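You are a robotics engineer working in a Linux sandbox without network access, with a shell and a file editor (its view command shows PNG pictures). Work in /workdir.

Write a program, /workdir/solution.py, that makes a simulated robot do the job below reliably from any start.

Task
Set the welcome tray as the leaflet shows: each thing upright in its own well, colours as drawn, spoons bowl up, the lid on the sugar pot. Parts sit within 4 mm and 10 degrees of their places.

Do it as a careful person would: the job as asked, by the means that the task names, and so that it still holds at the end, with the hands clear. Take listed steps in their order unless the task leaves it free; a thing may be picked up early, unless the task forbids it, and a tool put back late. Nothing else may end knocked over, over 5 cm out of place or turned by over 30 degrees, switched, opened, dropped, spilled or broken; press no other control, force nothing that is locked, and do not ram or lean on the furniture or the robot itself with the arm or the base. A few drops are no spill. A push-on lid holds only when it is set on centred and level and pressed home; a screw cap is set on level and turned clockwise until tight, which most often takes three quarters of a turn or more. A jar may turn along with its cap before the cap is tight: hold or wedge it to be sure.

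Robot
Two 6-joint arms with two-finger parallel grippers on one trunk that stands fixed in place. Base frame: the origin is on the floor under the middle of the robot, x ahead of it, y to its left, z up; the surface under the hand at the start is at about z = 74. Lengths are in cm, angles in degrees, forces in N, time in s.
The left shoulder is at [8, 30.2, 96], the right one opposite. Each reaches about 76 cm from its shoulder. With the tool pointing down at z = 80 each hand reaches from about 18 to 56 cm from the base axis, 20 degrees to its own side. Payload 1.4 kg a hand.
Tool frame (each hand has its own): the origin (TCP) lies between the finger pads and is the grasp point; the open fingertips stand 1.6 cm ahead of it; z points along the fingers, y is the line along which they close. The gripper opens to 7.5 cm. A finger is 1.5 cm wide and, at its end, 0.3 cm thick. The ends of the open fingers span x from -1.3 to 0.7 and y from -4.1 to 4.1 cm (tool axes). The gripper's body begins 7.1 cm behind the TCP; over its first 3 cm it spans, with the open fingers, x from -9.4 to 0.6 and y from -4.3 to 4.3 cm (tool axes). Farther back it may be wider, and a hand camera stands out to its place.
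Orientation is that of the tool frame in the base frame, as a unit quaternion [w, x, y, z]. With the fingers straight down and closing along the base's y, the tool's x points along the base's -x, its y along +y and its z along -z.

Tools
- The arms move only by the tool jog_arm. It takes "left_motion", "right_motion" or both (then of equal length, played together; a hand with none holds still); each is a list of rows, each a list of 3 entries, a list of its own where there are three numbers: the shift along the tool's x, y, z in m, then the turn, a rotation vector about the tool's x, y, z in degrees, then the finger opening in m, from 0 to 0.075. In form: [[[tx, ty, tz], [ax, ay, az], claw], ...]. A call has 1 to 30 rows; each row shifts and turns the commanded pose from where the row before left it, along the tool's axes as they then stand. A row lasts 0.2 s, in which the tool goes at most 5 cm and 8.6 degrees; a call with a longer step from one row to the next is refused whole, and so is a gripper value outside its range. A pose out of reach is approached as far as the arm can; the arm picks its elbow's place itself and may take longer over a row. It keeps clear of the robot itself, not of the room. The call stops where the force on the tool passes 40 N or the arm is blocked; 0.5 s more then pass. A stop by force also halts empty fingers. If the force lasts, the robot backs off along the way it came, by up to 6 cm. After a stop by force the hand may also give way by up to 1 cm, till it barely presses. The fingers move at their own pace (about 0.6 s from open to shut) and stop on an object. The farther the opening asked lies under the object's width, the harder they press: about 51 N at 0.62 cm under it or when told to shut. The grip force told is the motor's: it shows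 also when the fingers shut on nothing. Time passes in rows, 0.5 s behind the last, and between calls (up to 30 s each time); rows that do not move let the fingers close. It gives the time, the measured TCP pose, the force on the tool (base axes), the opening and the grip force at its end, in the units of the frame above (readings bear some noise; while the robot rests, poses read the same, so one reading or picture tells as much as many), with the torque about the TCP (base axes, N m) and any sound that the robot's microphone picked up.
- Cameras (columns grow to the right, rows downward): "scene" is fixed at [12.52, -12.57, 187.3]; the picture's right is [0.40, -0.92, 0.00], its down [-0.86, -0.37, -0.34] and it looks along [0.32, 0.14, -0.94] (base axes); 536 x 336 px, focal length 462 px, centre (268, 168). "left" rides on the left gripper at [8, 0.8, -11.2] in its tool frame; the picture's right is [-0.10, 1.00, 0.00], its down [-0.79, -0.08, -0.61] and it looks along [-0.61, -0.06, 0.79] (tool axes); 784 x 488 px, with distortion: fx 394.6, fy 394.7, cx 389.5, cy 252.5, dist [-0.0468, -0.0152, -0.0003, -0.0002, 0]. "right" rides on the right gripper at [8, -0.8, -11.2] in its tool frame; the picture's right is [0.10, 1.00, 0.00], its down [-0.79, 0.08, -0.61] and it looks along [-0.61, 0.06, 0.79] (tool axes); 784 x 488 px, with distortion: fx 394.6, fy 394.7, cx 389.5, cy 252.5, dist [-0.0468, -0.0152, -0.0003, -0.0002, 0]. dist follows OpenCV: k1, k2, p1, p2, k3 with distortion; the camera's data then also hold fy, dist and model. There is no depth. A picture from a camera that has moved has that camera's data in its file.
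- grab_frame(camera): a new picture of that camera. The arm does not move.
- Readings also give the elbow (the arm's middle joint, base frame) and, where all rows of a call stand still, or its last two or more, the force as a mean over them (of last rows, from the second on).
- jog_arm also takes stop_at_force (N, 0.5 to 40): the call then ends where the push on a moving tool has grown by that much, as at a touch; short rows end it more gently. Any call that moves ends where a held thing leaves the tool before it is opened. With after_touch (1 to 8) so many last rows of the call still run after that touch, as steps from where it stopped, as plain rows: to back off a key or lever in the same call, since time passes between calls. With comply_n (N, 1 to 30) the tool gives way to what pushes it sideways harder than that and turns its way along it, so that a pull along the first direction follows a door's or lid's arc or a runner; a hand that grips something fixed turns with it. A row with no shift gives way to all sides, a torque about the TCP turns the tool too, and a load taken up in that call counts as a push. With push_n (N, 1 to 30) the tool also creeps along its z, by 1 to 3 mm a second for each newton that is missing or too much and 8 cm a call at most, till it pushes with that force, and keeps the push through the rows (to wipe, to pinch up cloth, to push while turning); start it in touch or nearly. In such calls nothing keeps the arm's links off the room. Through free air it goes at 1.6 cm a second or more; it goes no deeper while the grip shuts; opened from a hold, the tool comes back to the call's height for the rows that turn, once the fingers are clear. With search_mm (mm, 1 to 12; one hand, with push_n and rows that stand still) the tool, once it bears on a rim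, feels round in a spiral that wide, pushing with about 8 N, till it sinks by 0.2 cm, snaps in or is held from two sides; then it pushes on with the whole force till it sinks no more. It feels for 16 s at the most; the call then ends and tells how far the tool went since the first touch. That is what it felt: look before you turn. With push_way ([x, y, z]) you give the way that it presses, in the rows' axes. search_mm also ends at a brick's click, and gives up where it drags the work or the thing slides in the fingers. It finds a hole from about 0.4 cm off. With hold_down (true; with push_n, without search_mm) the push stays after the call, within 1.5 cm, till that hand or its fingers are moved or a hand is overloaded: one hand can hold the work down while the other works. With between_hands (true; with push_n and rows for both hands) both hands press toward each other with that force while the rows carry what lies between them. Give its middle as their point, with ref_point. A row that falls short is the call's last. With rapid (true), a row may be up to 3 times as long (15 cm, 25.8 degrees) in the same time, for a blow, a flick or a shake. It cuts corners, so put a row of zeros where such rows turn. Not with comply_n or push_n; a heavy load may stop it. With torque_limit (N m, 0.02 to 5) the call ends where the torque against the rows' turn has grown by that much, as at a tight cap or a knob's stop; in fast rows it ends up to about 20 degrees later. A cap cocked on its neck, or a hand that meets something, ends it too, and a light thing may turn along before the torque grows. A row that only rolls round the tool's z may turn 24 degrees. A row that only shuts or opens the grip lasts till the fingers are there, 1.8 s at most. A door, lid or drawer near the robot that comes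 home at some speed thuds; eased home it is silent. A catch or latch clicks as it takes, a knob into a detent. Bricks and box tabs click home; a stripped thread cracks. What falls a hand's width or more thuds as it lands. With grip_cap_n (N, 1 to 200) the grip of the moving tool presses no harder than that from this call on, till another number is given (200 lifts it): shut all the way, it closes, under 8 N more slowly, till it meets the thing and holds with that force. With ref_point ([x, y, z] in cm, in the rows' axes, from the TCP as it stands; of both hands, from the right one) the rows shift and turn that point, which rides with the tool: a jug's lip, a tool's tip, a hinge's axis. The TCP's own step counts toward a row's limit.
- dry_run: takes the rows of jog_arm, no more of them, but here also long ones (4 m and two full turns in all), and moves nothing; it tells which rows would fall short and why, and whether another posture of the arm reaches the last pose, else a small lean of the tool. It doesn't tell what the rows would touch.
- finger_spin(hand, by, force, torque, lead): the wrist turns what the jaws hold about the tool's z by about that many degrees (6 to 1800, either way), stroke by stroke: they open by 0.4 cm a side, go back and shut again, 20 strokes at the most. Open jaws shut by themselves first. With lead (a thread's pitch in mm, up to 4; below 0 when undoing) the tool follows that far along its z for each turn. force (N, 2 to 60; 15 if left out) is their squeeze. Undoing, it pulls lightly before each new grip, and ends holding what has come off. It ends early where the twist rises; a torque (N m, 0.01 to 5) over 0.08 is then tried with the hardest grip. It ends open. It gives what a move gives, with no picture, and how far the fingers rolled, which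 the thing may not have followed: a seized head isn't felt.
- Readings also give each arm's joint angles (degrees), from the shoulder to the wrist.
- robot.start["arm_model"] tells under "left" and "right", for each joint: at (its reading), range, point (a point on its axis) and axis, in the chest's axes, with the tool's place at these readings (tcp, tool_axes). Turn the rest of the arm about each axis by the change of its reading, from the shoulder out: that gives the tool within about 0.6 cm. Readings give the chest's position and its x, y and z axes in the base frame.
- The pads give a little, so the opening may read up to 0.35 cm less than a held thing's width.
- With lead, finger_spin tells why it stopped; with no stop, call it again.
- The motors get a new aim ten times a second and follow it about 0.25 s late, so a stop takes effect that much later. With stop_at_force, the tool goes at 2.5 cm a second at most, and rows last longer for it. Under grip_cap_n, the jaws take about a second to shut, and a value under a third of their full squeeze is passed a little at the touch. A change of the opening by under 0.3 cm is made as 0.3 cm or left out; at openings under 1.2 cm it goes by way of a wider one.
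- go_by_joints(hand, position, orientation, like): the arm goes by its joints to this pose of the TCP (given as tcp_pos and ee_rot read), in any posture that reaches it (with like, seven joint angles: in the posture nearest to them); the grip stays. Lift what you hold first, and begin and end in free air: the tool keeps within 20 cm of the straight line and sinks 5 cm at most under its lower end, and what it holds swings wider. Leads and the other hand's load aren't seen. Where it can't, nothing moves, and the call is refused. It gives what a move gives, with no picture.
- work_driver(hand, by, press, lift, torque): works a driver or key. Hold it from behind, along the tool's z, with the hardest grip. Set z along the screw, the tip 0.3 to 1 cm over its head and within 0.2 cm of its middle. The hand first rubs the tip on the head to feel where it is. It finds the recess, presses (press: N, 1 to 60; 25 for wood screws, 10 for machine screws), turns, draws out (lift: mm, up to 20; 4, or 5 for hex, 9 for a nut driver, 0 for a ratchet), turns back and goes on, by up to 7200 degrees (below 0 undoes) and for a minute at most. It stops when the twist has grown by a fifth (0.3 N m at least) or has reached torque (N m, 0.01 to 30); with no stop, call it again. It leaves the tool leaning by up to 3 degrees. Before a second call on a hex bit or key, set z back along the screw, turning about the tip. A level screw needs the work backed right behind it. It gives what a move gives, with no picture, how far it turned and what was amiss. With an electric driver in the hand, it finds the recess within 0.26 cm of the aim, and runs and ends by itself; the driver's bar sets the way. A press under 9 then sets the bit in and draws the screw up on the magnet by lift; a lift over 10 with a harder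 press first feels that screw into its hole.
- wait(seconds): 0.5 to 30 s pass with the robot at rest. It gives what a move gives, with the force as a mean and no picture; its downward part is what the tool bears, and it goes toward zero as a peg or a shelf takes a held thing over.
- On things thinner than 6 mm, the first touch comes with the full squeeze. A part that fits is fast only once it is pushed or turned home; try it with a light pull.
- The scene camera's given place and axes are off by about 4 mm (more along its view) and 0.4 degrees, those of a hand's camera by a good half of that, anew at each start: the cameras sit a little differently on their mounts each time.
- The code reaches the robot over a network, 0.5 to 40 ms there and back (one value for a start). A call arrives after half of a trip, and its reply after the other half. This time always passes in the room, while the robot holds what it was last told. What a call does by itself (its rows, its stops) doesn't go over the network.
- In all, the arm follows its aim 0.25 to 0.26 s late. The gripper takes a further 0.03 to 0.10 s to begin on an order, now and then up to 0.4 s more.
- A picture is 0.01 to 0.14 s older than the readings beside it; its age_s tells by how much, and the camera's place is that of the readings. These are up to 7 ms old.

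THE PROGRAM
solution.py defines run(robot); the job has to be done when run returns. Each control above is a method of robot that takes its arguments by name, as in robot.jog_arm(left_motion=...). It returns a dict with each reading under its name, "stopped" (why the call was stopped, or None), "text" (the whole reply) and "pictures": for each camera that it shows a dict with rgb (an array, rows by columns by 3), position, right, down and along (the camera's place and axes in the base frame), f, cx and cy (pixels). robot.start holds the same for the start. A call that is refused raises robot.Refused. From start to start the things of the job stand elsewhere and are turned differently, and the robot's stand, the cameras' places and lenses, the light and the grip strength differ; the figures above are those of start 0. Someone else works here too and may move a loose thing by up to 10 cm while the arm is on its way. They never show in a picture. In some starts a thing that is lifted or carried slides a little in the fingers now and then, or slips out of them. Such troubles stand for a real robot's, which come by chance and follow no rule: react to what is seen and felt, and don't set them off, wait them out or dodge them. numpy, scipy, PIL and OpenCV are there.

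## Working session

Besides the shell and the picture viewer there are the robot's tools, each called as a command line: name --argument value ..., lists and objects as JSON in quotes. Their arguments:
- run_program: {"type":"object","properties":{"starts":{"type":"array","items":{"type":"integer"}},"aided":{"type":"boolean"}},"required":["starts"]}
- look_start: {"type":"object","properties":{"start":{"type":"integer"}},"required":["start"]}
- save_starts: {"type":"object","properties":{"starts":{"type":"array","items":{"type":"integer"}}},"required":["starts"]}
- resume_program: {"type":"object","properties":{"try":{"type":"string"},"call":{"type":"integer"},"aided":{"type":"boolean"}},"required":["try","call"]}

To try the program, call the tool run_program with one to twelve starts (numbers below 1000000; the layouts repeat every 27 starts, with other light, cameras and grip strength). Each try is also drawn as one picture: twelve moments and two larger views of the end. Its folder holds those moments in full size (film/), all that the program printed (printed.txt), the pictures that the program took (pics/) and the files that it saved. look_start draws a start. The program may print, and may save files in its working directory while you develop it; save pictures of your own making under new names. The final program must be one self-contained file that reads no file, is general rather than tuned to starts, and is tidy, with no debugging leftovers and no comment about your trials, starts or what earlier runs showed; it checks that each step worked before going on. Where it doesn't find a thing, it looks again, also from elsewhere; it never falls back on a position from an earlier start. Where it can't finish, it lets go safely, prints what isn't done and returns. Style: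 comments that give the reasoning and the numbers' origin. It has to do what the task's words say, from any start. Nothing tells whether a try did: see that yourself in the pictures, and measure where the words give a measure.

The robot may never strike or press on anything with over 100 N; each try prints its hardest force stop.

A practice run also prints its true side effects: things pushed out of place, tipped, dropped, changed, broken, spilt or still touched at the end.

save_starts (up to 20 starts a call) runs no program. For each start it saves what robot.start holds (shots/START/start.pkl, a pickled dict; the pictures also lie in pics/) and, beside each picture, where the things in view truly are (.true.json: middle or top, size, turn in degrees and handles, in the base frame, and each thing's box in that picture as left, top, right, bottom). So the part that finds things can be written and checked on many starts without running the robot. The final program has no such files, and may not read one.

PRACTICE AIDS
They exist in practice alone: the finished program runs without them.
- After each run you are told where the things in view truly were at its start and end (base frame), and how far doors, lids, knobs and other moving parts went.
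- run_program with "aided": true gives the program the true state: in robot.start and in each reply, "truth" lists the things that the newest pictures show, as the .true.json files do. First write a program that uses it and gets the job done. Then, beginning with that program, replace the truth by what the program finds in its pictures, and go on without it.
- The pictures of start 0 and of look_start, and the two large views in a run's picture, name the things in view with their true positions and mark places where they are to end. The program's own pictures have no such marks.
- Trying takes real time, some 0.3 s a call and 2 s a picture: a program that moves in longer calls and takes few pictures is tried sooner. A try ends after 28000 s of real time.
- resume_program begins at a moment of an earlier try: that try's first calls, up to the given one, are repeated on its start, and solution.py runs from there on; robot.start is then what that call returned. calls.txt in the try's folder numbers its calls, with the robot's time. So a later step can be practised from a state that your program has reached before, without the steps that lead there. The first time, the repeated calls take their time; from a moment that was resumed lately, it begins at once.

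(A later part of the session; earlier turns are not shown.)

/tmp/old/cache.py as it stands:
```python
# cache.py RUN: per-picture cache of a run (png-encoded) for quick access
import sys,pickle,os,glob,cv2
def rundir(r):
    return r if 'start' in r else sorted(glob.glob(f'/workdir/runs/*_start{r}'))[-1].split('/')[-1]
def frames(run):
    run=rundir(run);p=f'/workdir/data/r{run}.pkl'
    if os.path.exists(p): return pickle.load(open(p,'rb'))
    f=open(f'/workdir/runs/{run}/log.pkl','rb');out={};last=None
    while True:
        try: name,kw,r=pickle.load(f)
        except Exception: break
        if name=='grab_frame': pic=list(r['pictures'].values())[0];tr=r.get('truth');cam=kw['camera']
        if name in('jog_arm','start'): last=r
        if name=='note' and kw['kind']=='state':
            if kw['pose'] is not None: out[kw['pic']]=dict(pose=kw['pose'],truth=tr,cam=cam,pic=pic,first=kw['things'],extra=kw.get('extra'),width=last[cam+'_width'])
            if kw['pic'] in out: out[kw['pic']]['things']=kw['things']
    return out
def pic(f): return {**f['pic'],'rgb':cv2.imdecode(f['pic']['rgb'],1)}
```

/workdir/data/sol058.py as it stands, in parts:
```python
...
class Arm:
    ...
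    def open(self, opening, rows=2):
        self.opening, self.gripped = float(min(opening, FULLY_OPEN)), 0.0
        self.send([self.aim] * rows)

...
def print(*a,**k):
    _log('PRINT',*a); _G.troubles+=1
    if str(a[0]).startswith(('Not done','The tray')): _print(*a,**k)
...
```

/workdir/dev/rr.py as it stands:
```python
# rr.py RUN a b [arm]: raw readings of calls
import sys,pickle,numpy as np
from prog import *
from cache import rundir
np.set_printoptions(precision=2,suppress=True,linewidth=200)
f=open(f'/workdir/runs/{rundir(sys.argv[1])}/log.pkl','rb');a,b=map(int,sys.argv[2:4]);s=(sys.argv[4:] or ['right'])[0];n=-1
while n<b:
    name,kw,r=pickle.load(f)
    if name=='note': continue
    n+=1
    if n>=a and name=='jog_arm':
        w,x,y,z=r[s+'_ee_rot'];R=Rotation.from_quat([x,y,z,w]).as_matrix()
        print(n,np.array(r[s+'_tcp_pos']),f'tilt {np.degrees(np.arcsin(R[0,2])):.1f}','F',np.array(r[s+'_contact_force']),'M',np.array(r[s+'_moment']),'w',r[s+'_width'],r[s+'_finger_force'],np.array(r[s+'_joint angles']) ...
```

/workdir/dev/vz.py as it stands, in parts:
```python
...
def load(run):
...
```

View /tmp/a.png

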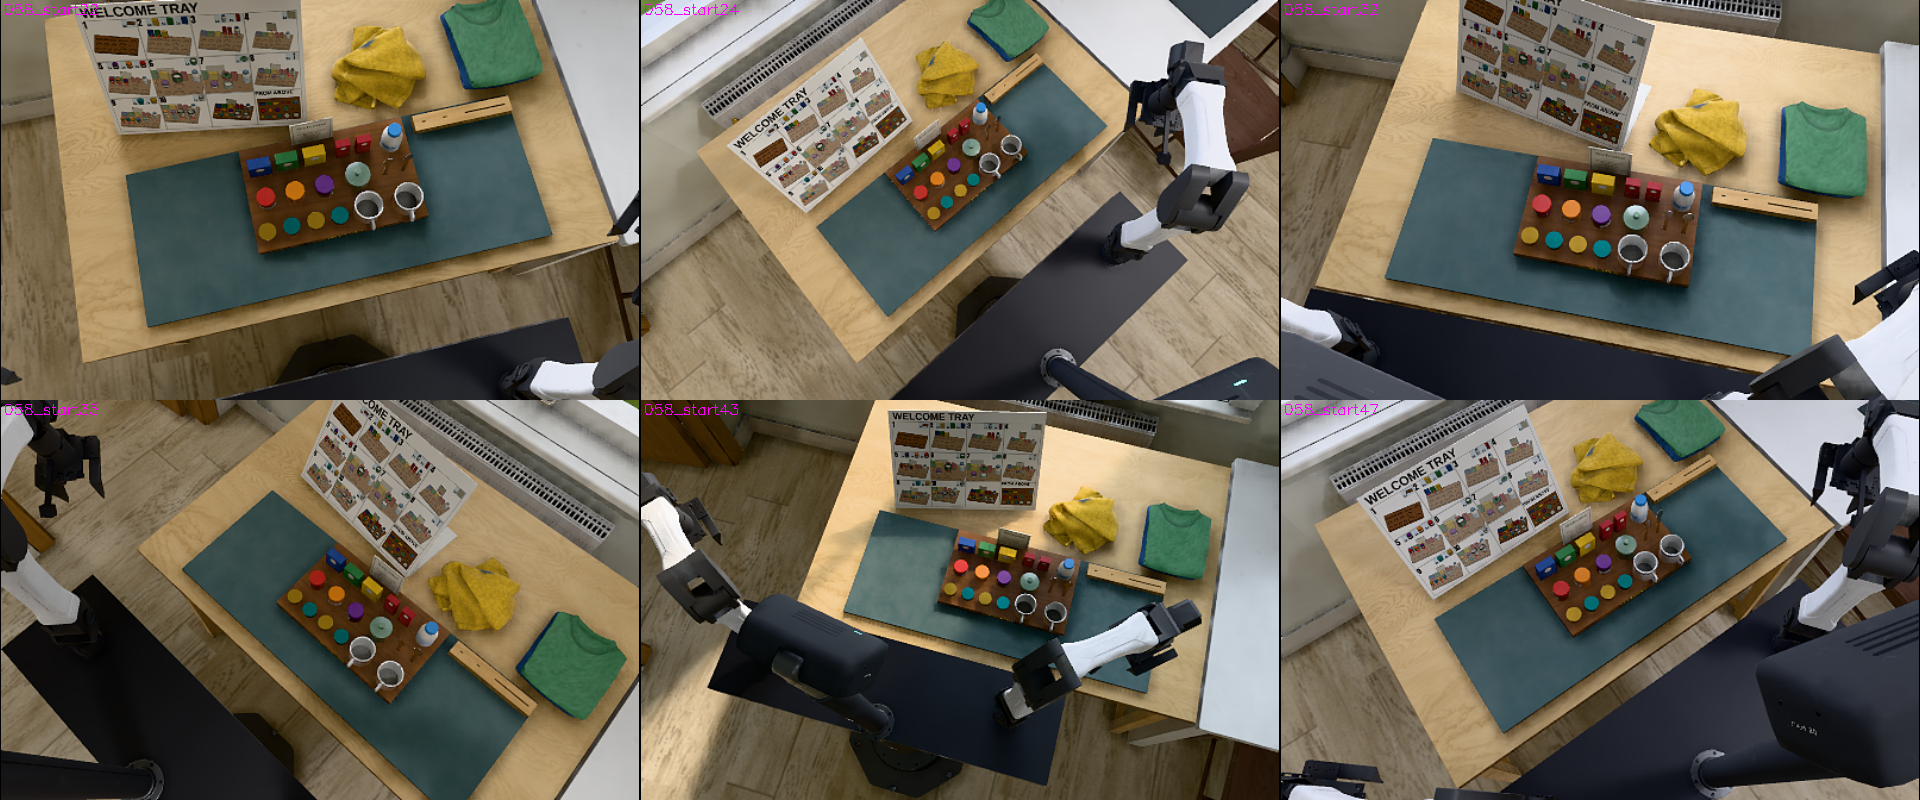

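```bash
cd /workdir; ls -l --time-style=full-iso runs/058*/log.txt | awk '{print $7,$9}'; awk '$1>=84 && $1<=200' runs/058_start35/log.txt | grep -v " pic \|found" | cut -c1-150 | head -130
```

```text
05:48:17.056786215 runs/058_start22/log.txt
05:45:17.928778660 runs/058_start24/log.txt
05:41:06.865938331 runs/058_start32/log.txt
05:50:03.816790718 runs/058_start35/log.txt
05:43:41.128774577 runs/058_start43/log.txt
05:46:19.574292088 runs/058_start47/log.txt
  85 PICK blue tea left [10.67 22.41 78.4 ] lean 36 w4.6 site [0.  0.  4.6] [-13.  56. -22.  22. -11.  16.]
  88 PRINT blue tea: the left arm fell short
  91 PICK blue tea left [10.67 22.41 78.4 ] lean 46 w4.6 site [0.  0.  4.6] [-12.  50.  -6.   2. -14.  15.]
  97   confirm blue tea True  c0.39 s0.99 d0.05  err[ 0.01  0.01 -0.04] tilt 0/0
  98    glide [-0.37  0.02 -0.77] miss [ 0.02  0.11 -0.3 ] 0.4 
  99    glide [-0.02 -0.11 -2.14] miss [-0.08  0.04 -0.01] 0.3 
 100    glide [ 0.08 -0.04 -0.79] miss [-0.04  0.03 -0.03] 0.1 
 101   shut (20.0,) 4.47 16.0
 102    glide [0. 0. 3.] miss [-0.03  0.04 -0.45] 0.5 [10.6  22.44 77.71]
 106   witness dist 35 angle 96 slant 61 cpu 1.1
 106  PUT [ 6.05 14.2  75.8 ] 1.6 lean 46 [-29.  47.  -2.   2.  21. -21.]
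 108   load  s0.86 w4.47 dh [ 0.08  0.04 -0.02 -0.72 -0.41  0.53] foot [ 6.02 14.34 80.81] err[0.04 0.03 0.01] tilt 1/0
 109    glide [ 0.07 -0.08 -2.4 ] miss [-0.27  0.08 -0.2 ] 0.7 [ 5.72 14.29 78.19]
 110    glide [ 0.27 -0.08 -0.3 ] miss [-0.08  0.01 -0.05] 0.5 [ 5.95 14.24 77.85]
 111    glide [ 0.08 -0.01 -0.2 ] miss [-0.1  -0.15 -0.01] 0.3 [ 5.93 14.04 77.64]
 112    glide [ 0.1   0.15 -0.74] miss [ 0.08 -0.04  0.31] 0.2 [ 6.15 14.16 77.21]
 113    glide [-0.08  0.04 -0.5 ] miss [ 0.09 -0.06  0.48] 0.2 [ 6.16 14.14 77.19]
 114    stir 0.4 [ 6.28 14.15 77.24]
 115    glide [-0.21  0.06 -0.5 ] miss [ 0.14 -0.04  0.44] 0.3 [ 6.21 14.17 77.19]
 116    glide [0.   0.   2.01] miss [-0.04 -0.01 -0.32] 0.2 [ 6.16 14.17 78.88]
 118   load  s0.75 w4.47 dh [ 0.06  0.01 -0.08 -0.32  0.23  0.36] foot [ 6.04 14.15 78.88] err[-0.1   0.04  0.08] tilt 1/1
 119    glide [-0.01  0.1  -0.48] miss [-0.06 -0.11  0.13] 0.1 [ 5.99 14.09 78.53]
 120    glide [ 0.06  0.11 -0.63] miss [-0.1  -0.09 -0.  ] 0.2 [ 5.94 14.11 77.9 ]
 121    glide [ 0.1   0.09 -0.25] miss [ 0.04 -0.13  0.02] 0.3 [ 6.11 14.06 77.67]
 122    glide [-0.04  0.13 -0.77] miss [ 0.02 -0.04  0.4 ] 0.3 [ 6.09 14.14 77.31]
 123    glide [-0.02  0.04 -0.5 ] miss [ 0.02 -0.06  0.49] 0.3 [ 6.09 14.13 77.3 ]
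 124    stir 0.4 [ 6.09 14.13 77.29]
 125    glide [-0.02  0.07 -0.5 ] miss [ 0.04 -0.02  0.46] 0.5 [ 6.13 14.19 77.26]
 126    glide [0.   0.   1.94] miss [-0.09  0.07 -0.61] 0.4 [ 6.   14.27 78.59]
 128   load  s0.82 w4.47 dh [-0.04 -0.01  0.04  0.1  -0.29 -0.09] foot [ 6.19 14.31 78.67] err[-0.08  0.04  0.07] tilt 0/1
 129    glide [ 0.15 -0.11 -0.27] miss [-0.05 -0.    0.03] 0.3 [ 6.26 14.17 78.43]
 130    glide [ 0.05  0.   -0.53] miss [-0.01  0.06 -0.13] 0.2 [ 6.29 14.28 77.77]
 131    glide [ 0.01 -0.06 -0.12] miss [-0.04  0.08 -0.08] 0.3 [ 6.24 14.29 77.57]
 132    glide [ 0.04 -0.08 -0.67] miss [ 0.29 -0.11  0.44] 0.8 [ 6.65 14.06 77.35]
 133    glide [-0.29  0.11 -0.49] miss [ 0.35 -0.16  0.54] 0.7 [ 6.71 14.01 77.39]
 134    stir 0.4 [ 6.87 13.97 77.34]
 135    glide [-0.48  0.19 -0.49] miss [ 0.49 -0.14  0.51] 1.1 [ 6.88 14.02 77.35]
 136    glide [0.   0.   1.85] miss [ 0.    0.07 -0.46] 0.3 [ 6.86 14.1  78.73]
 138   load  s0.81 w4.47 dh [ 0.   -0.   -0.01  0.06  0.01  0.04] foot [ 6.93 14.08 78.79] err[-0.06  0.04 -0.01] tilt 1/1
 139    glide [-0.93  0.3  -0.38] miss [ 0.11  0.07 -0.09] 0.1 [ 6.04 14.49 78.31]
 140    glide [-0.11 -0.07 -0.41] miss [-0.06  0.12  0.05] 0.1 [ 5.86 14.54 77.95]
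 141    glide [ 0.06 -0.12 -0.3 ] miss [-0.06  0.08  0.18] 0.2 [ 5.85 14.5  77.83]
 142    glide [ 0.06 -0.08 -0.93] miss [0.07 0.03 0.27] 0.3 [ 6.02 14.44 77.17]
 143    glide [-0.07 -0.03 -0.5 ] miss [0.07 0.02 0.49] 0.3 [ 6.02 14.43 77.16]
 144    stir 0.4 [ 6.11 14.5  77.14]
 145    glide [-0.15 -0.06 -0.5 ] miss [0.11 0.04 0.48] 0.5 [ 6.07 14.49 77.13]
 146    glide [0.   0.   2.07] miss [-0.06  0.06 -0.52] 0.3 [ 5.99 14.56 78.68]
 148   load  s0.81 w4.47 dh [ 0.01 -0.   -0.01  0.08  0.1   0.02] foot [ 6.02 14.5  78.76] err[-0.03  0.11  0.06] tilt 0/1
 149    glide [-0.09 -0.49 -0.36] miss [0.07 0.07 0.01] 0.2 [ 6.02 14.06 78.41]
 150    glide [-0.07 -0.07 -0.51] miss [-0.01  0.02  0.15] 0.1 [ 5.91 14.01 78.05]
 151    glide [ 0.01 -0.02 -0.4 ] miss [0.05 0.06 0.08] 0.1 [ 5.97 14.03 77.73]
 152    glide [-0.05 -0.06 -0.83] miss [0.07 0.01 0.26] 0.2 [ 6.02 13.98 77.16]
 153    glide [-0.07 -0.01 -0.5 ] miss [0.1  0.05 0.47] 0.4 [ 6.05 14.05 77.13]
 154    stir 0.4 [ 6.12 14.1  77.12]
 155    glide [-0.15 -0.1  -0.5 ] miss [0.13 0.06 0.51] 0.5 [ 6.1  14.07 77.13]
 156    glide [0.   0.   2.07] miss [ 0.12 -0.   -0.46] 0.1 [ 6.21 14.06 78.74]
 156  DOWN False [ 0.16 -0.14  2.94]
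 156 PRINT the blue tea does not go down there
 162   witness dist 29 angle 129 slant 55 cpu 1.3
 162  PUT [-15.6  23.6  75.2] 0 lean 46 [ -8.  22.  37.  23. -46.  78.]
 164   load  s0.60 w4.47 dh [ 0.03  0.03 -0.07  0.62 -0.57  0.31] foot [-15.37  23.47  78.52] err[-0.04  0.22  0.92] tilt 0/3
 165    glide [-0.2   0.1  -2.32] miss [-0.09 -0.02 -0.01] 0.3 [-15.69  23.56  76.19]
 166    glide [ 0.09  0.02 -1.49] miss [-0.06 -0.34  1.23] 1.5 [-15.7   23.14  75.94]
 167    glide [ 0.06  0.34 -0.99] miss [-0.04 -0.35  1.02] 1.5 [-15.68  23.13  75.97]
 167  DOWN True [-0.08 -0.47  0.77]
 170    glide [0.07 0.   3.  ] miss [ 0.07 -0.02 -0.14] 0.4 
 173   confirm blue tea True  c0.83 s1.00 d0.78  err[-0.04  0.17 -0.01] tilt 0/0
 175 SEARCH []
 187   confirm spoon True spoon 3 c0.07 s0.89 d0.06 [  9.17 -22.68  80.93] err[-0.08  0.05  0.03] tilt 1/2
 187   confirm spoon True spoon 4 c0.07 s0.65 d0.06 [  9.21 -27.54  80.94] err[-0.04 -4.81  0.04] tilt 1/2
 187   confirm red jam True  c0.87 s0.80 d0.11  err[-0.05 -0.   -0.03] tilt 0/0
 187   confirm teal capsule True  c0.58 s0.88 d0.10  err[-0.04 -0.07 -0.  ] tilt 0/0
 187   confirm milk True  c0.64 s0.98 d0.07  err[-0.05  0.04 -0.03] tilt 0/0
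 187   confirm teal capsule True  c0.51 s0.53 d0.14  err[-0.03  0.15  0.  ] tilt 0/0
 187   confirm orange jam True  c0.80 s0.83 d0.04  err[-0.04  0.02 -0.03] tilt 0/0
 187   confirm blue tea True  c0.89 s0.97 d0.16  err[-0.09  0.02 -0.02] tilt 0/0
 187   confirm shortbread True  c0.57 s0.96 d0.09  err[-0.08 -0.05 -0.  ] tilt 0/0
 187   confirm gold capsule True  c0.49 s0.80 d0.16  err[-0.06 -0.07  0.  ] tilt 0/0
 187   confirm purple jam True  c0.51 s0.77 d0.13  err[-0.1   0.01 -0.  ] tilt 0/0
 187   confirm pot True  c0.29 s0.72 d0.05  
 187 SEARCHED, missing []
 189 PICK blue tea left [-15.64  23.09  78.38] lean 24 w4.6 site [0.  0.  4.6] [-21.  20.  33.  27. -22.  66.]
 192   confirm blue tea True  c0.79 s0.88 d0.04  err[-0.05 -0.01 -0.01] tilt 0/0
 192   confirm gold capsule True  c0.66 s0.96 d0.09  err[-0.07 -0.01 -0.  ] tilt 0/0
 192   confirm orange jam True  c0.65 s0.77 d0.11  err[-0.14  0.06 -0.  ] tilt 0/0
 195   confirm blue tea True  c0.85 s0.90 d0.03  err[-0.06 -0.02 -0.03] tilt 0/0
 195   confirm gold capsule True  c0.66 s0.94 d0.00  err[-0.07 -0.01 -0.  ] tilt 0/0
 195   confirm orange jam True  c0.70 s0.71 d0.04  err[-0.1   0.07 -0.  ] tilt 0/0
 196    glide [-0.16  0.13 -0.74] miss [-0.09 -0.04 -0.26] 0.4 
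 197    glide [ 0.09  0.04 -2.33] miss [ 0.04 -0.07 -0.11] 0.3 
 198    glide [-0.04  0.07 -0.69] miss [0.07 0.02 0.02] 0.1 
 199   shut (20.0,) 4.47 16.4
 200    glide [0. 0. 3.] miss [-0.18  0.15 -0.16] 0.3 [-15.86  23.21  78.01]
```

```bash
cd /workdir/dev; export OMP_NUM_THREADS=1; python rr.py 058_start35 80 116 left; grep " found" ../runs/058_start35/log.txt | cut -c1-130; cat > /tmp/t2.py <<'EOF'
import pickle,sys
f=open(f'/workdir/runs/{sys.argv[1]}/log.pkl','rb');n=-1;a,b=map(int,sys.argv[2:4])
while n<b:
    name,kw,r=pickle.load(f)
    if name=='note': continue
    n+=1
    if n>=a: print(n,name,{k:len(v) for k,v in kw.items() if 'motion' in k},[l for l in r['text'].split('\n') if not l.startswith(('left_','right_','t:','chest')) and 'allow a turn' not in l])
EOF
python /tmp/t2.py 058_start35 84 92 | cut -c1-300
```

```text
82 [ 32.    39.3  102.19] tilt 15.5 F [1.6 0.5 0.7] M [-0.04  0.04 -0.05] w 7.5 0.1 [   3.5  -18.     0.   119.9   62.6  114.7 -101. ] 
87 [63.58 15.   87.02] tilt 32.4 F [ 6.5 -0.5 -1.4] M [ 0.02  0.01 -0.02] w 6.6 0.1 [ 12.2  53.3   0.   57.9  31.1  76.9 -16.4] 
88 [63.66 15.02 87.33] tilt 32.6 F [-3.3 -0.4 -1.6] M [-0.01 -0.01 -0.02] w 6.6 0.1 [ 12.1  53.2   0.   57.6  31.3  76.9 -16.3] 
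89 [63.45 14.97 91.68] tilt 32.4 F [-1.9 -0.5  0.1] M [-0.01 -0.03  0.  ] w 6.6 0.1 [ 12.2  52.2   0.   49.3  40.8  76.9 -16.3] 
93 [63.44 14.73 89.65] tilt 41.4 F [-0.1 -0.1  1. ] M [0.01 0.04 0.  ] w 6.6 0.1 [ 11.4  42.5   0.   77.9   9.8  73.7 -15.1] 
96 [63.54 15.17 85.97] tilt 41.9 F [ 0.  -0.1  1.2] M [ 0.   -0.01  0.04] w 6.6 0.1 [ 11.   45.2   0.   82.4   2.2  73.5 -15.3] 
98 [63.26 15.11 85.  ] tilt 42.0 F [0.1 0.  1.1] M [ 0.02  0.02 -0.04] w 6.6 0.1 [ 11.3  45.9   0.   83.3   1.   74.5 -14.2] 
99 [63.13 14.91 82.87] tilt 42.2 F [-0.7  0.2  1.6] M [0.02 0.03 0.01] w 6.6 0.1 [ 11.5  47.9   0.   85.2  -3.   74.6 -14.1] 
100 [63.2  14.96 82.05] tilt 42.1 F [-1.   0.   0.9] M [0.01 0.03 0.  ] w 6.6 0.1 [ 11.4  48.9   0.   85.3  -4.2  74.3 -14.4] 
101 [63.33 14.93 82.03] tilt 42.3 F [ 1.9 -0.1  0.4] M [0.04 0.09 0.03] w 4.47 16.0 [ 11.3  49.1   0.   85.4  -4.9  74.1 -14.2] 
102 [63.21 14.99 84.53] tilt 41.7 F [-0.2  0.8 -1.5] M [ 0.03 -0.09  0.01] w 4.47 16.6 [ 11.3  46.3   0.   83.6   0.4  74.1 -14.2] 
104 [58.45  6.12 87.53] tilt 50.9 F [-5.1  3.1  1.2] M [0.   0.04 0.06] w 4.47 15.9 [ 28.2  40.7   0.   85.7   5.  108.1  19.9] 
106 [58.32  5.97 87.45] tilt 50.6 F [ 0.8 -0.3  0.8] M [0.01 0.04 0.  ] w 4.47 16.4 [ 28.4  40.7   0.   85.8   5.  108.1  19.9] 
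109 [58.34  5.98 84.91] tilt 49.6 F [ 4.9 -2.4 -0.7] M [0.11 0.02 0.02] w 4.47 16.5 [ 28.1  43.4   0.   86.8   2.2 107.3  20.6] 
110 [58.48  5.84 84.57] tilt 50.1 F [-0.9  0.2  0.5] M [ 0.    0.03 -0.05] w 4.47 16.1 [ 28.3  44.    0.   86.8   1.3 107.8  20.6] 
111 [58.47  5.71 84.38] tilt 50.1 F [-0.6  0.7  0. ] M [0.02 0.03 0.  ] w 4.47 16.1 [ 28.2  44.1   0.   87.3   0.3 107.1  20.6] 
112 [58.67  5.86 83.95] tilt 50.5 F [-1.8  0.2  2.2] M [0.07 0.08 0.01] w 4.47 16.3 [ 28.1  44.8   0.   87.3  -0.6 107.6  20.6] 
113 [58.67  5.83 83.93] tilt 50.5 F [-1.1  0.8  4.3] M [0.03 0.17 0.08] w 4.47 16.3 [ 28.2  44.8   0.   87.3  -0.7 107.6  20.5] 
114 [58.72  5.88 83.9 ] tilt 50.4 F [-1.8 -0.4  4.9] M [0.13 0.18 0.11] w 4.47 16.1 [ 28.1  45.    0.   87.   -0.3 107.7  20.5] 
115 [58.71  5.87 83.92] tilt 50.5 F [-0.7 -0.5  3.2] M [0.14 0.13 0.05] w 4.47 16.7 [ 28.2  44.9   0.   87.2  -0.5 107.7  20.5] 
116 [58.59  5.88 85.58] tilt 50.2 F [ 0.1 -0.2 -1.1] M [ 0.01 -0.01  0.02] w 4.47 16.5 [ 28.2  43.1   0.   85.9   2.9 107.7  20.5] 
  83  found spoon spoon 3 [  9.2  -22.68  80.99] c0.00 s0.00 err[-0.05  0.05  0.09] tilt 1/1
  83  found spoon spoon 4 [  9.2  -27.49  80.94] c0.00 s0.00 err[-0.05  0.04  0.04] tilt 1/1
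  83  found card card 2 [  9.08 -36.73  80.83] c0.00 s0.00 
  83  found gold capsule  [-17.16  16.52  76.68] c0.91 s0.91 err[-0.01  0.05 -0.02] tilt 0/0
  83  found red jam  [-6.71 32.47 77.39] c0.91 s0.86 err[-0.06  0.1  -0.01] tilt 0/0
  83  found teal capsule  [-18.16   9.9   76.69] c0.83 s0.83 err[-0.01  0.03 -0.01] tilt 0/0
  83  found milk  [-2.35 23.94 79.78] c0.70 s0.97 err[ 0.    0.07 -0.02] tilt 0/0
  83  found teal capsule  [-16.69   2.19  76.69] c0.77 s0.86 err[ 1.46 -7.68 -0.01] tilt 0/0
  83  found orange jam  [-8.18 24.03 77.38] c0.73 s0.87 err[-0.03  0.06 -0.02] tilt 0/0
  83  found yellow tea  [ 8.38 31.25 78.4 ] c0.72 s0.96 err[ 0.03  0.08 -0.  ] tilt 0/0
  83  found shortbread  [ 1.96 30.35 78.99] c0.89 s0.86 err[ 0.01  0.08 -0.01] tilt 0/0
  83  found green tea  [ 8.4  39.03 78.36] c0.70 s0.90 err[ 0.05  0.06 -0.04] tilt 0/0
  83  found blue tea  [10.67 22.41 78.4 ] c0.57 s0.97 err[0.02 0.04 0.  ] tilt 0/0
  83  found shortbread  [-5.83 42.11 79.  ] c0.79 s0.68 err[-0.08  0.04  0.  ] tilt 0/0
  83  found cup  [ -7.03 -33.59  78.14] c0.64 s0.72 err[-0.02 -0.01  0.04] tilt 0/0
  83  found gold capsule  [ 0.44 38.06 76.69] c0.80 s0.72 err[-0.01  0.09 -0.01] tilt 0/0
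  83  found cup  [-13.48 -23.09  78.12] c0.58 s0.75 err[-0.07 -0.01  0.02] tilt 0/0
  83  found lid  [-18.27 -10.21  76.57] c0.45 s0.88 
  83  found purple jam  [-10.53  40.81  77.38] c0.47 s0.68 err[-0.08  0.14 -0.02] tilt 0/0
  83  found pot  [ -5.47 -23.19  77.21] c0.36 s0.79 
84 dry_run {'left_motion': 28} ['every row is in reach']
85 dry_run {'left_motion': 29} ['every row is in reach']
86 dry_run {'left_motion': 25} ['every row is in reach']
87 jog_arm {'left_motion': 20} []
88 jog_arm {'left_motion': 6} []
89 jog_arm {'left_motion': 6} []
90 dry_run {'left_motion': 11} ['every row is in reach']
91 dry_run {'left_motion': 13} ['every row is in reach']
92 dry_run {'left_motion': 8} ['every row is in reach']
```

```bash
cd /workdir; ls; ls runs | tail -5; wc -l src/*.py; cat dev/build.py
```

```text
data
dev
mont.py
pics
runs
shots
solution.py
src
start0
058_start24
058_start32
058_start35
058_start43
058_start47
   197 src/10_geometry.py
   180 src/20_world.py
    80 src/22_colours.py
   104 src/25_kinds.py
   251 src/30_camera.py
   428 src/40_things.py
   422 src/50_arm.py
   242 src/55_plan.py
   770 src/60_job.py
  2674 total
import sys,glob
parts=sorted(glob.glob('/workdir/src/*.py'))
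s=''.join(open(p).read() for p in parts)
open('/workdir/dev/prog.py','w').write(s)
for t in sys.argv[1:]: s+='\n\n'+open(f'/workdir/dev/{t}.py').read()
open('/workdir/solution.py','w').write(s)
```

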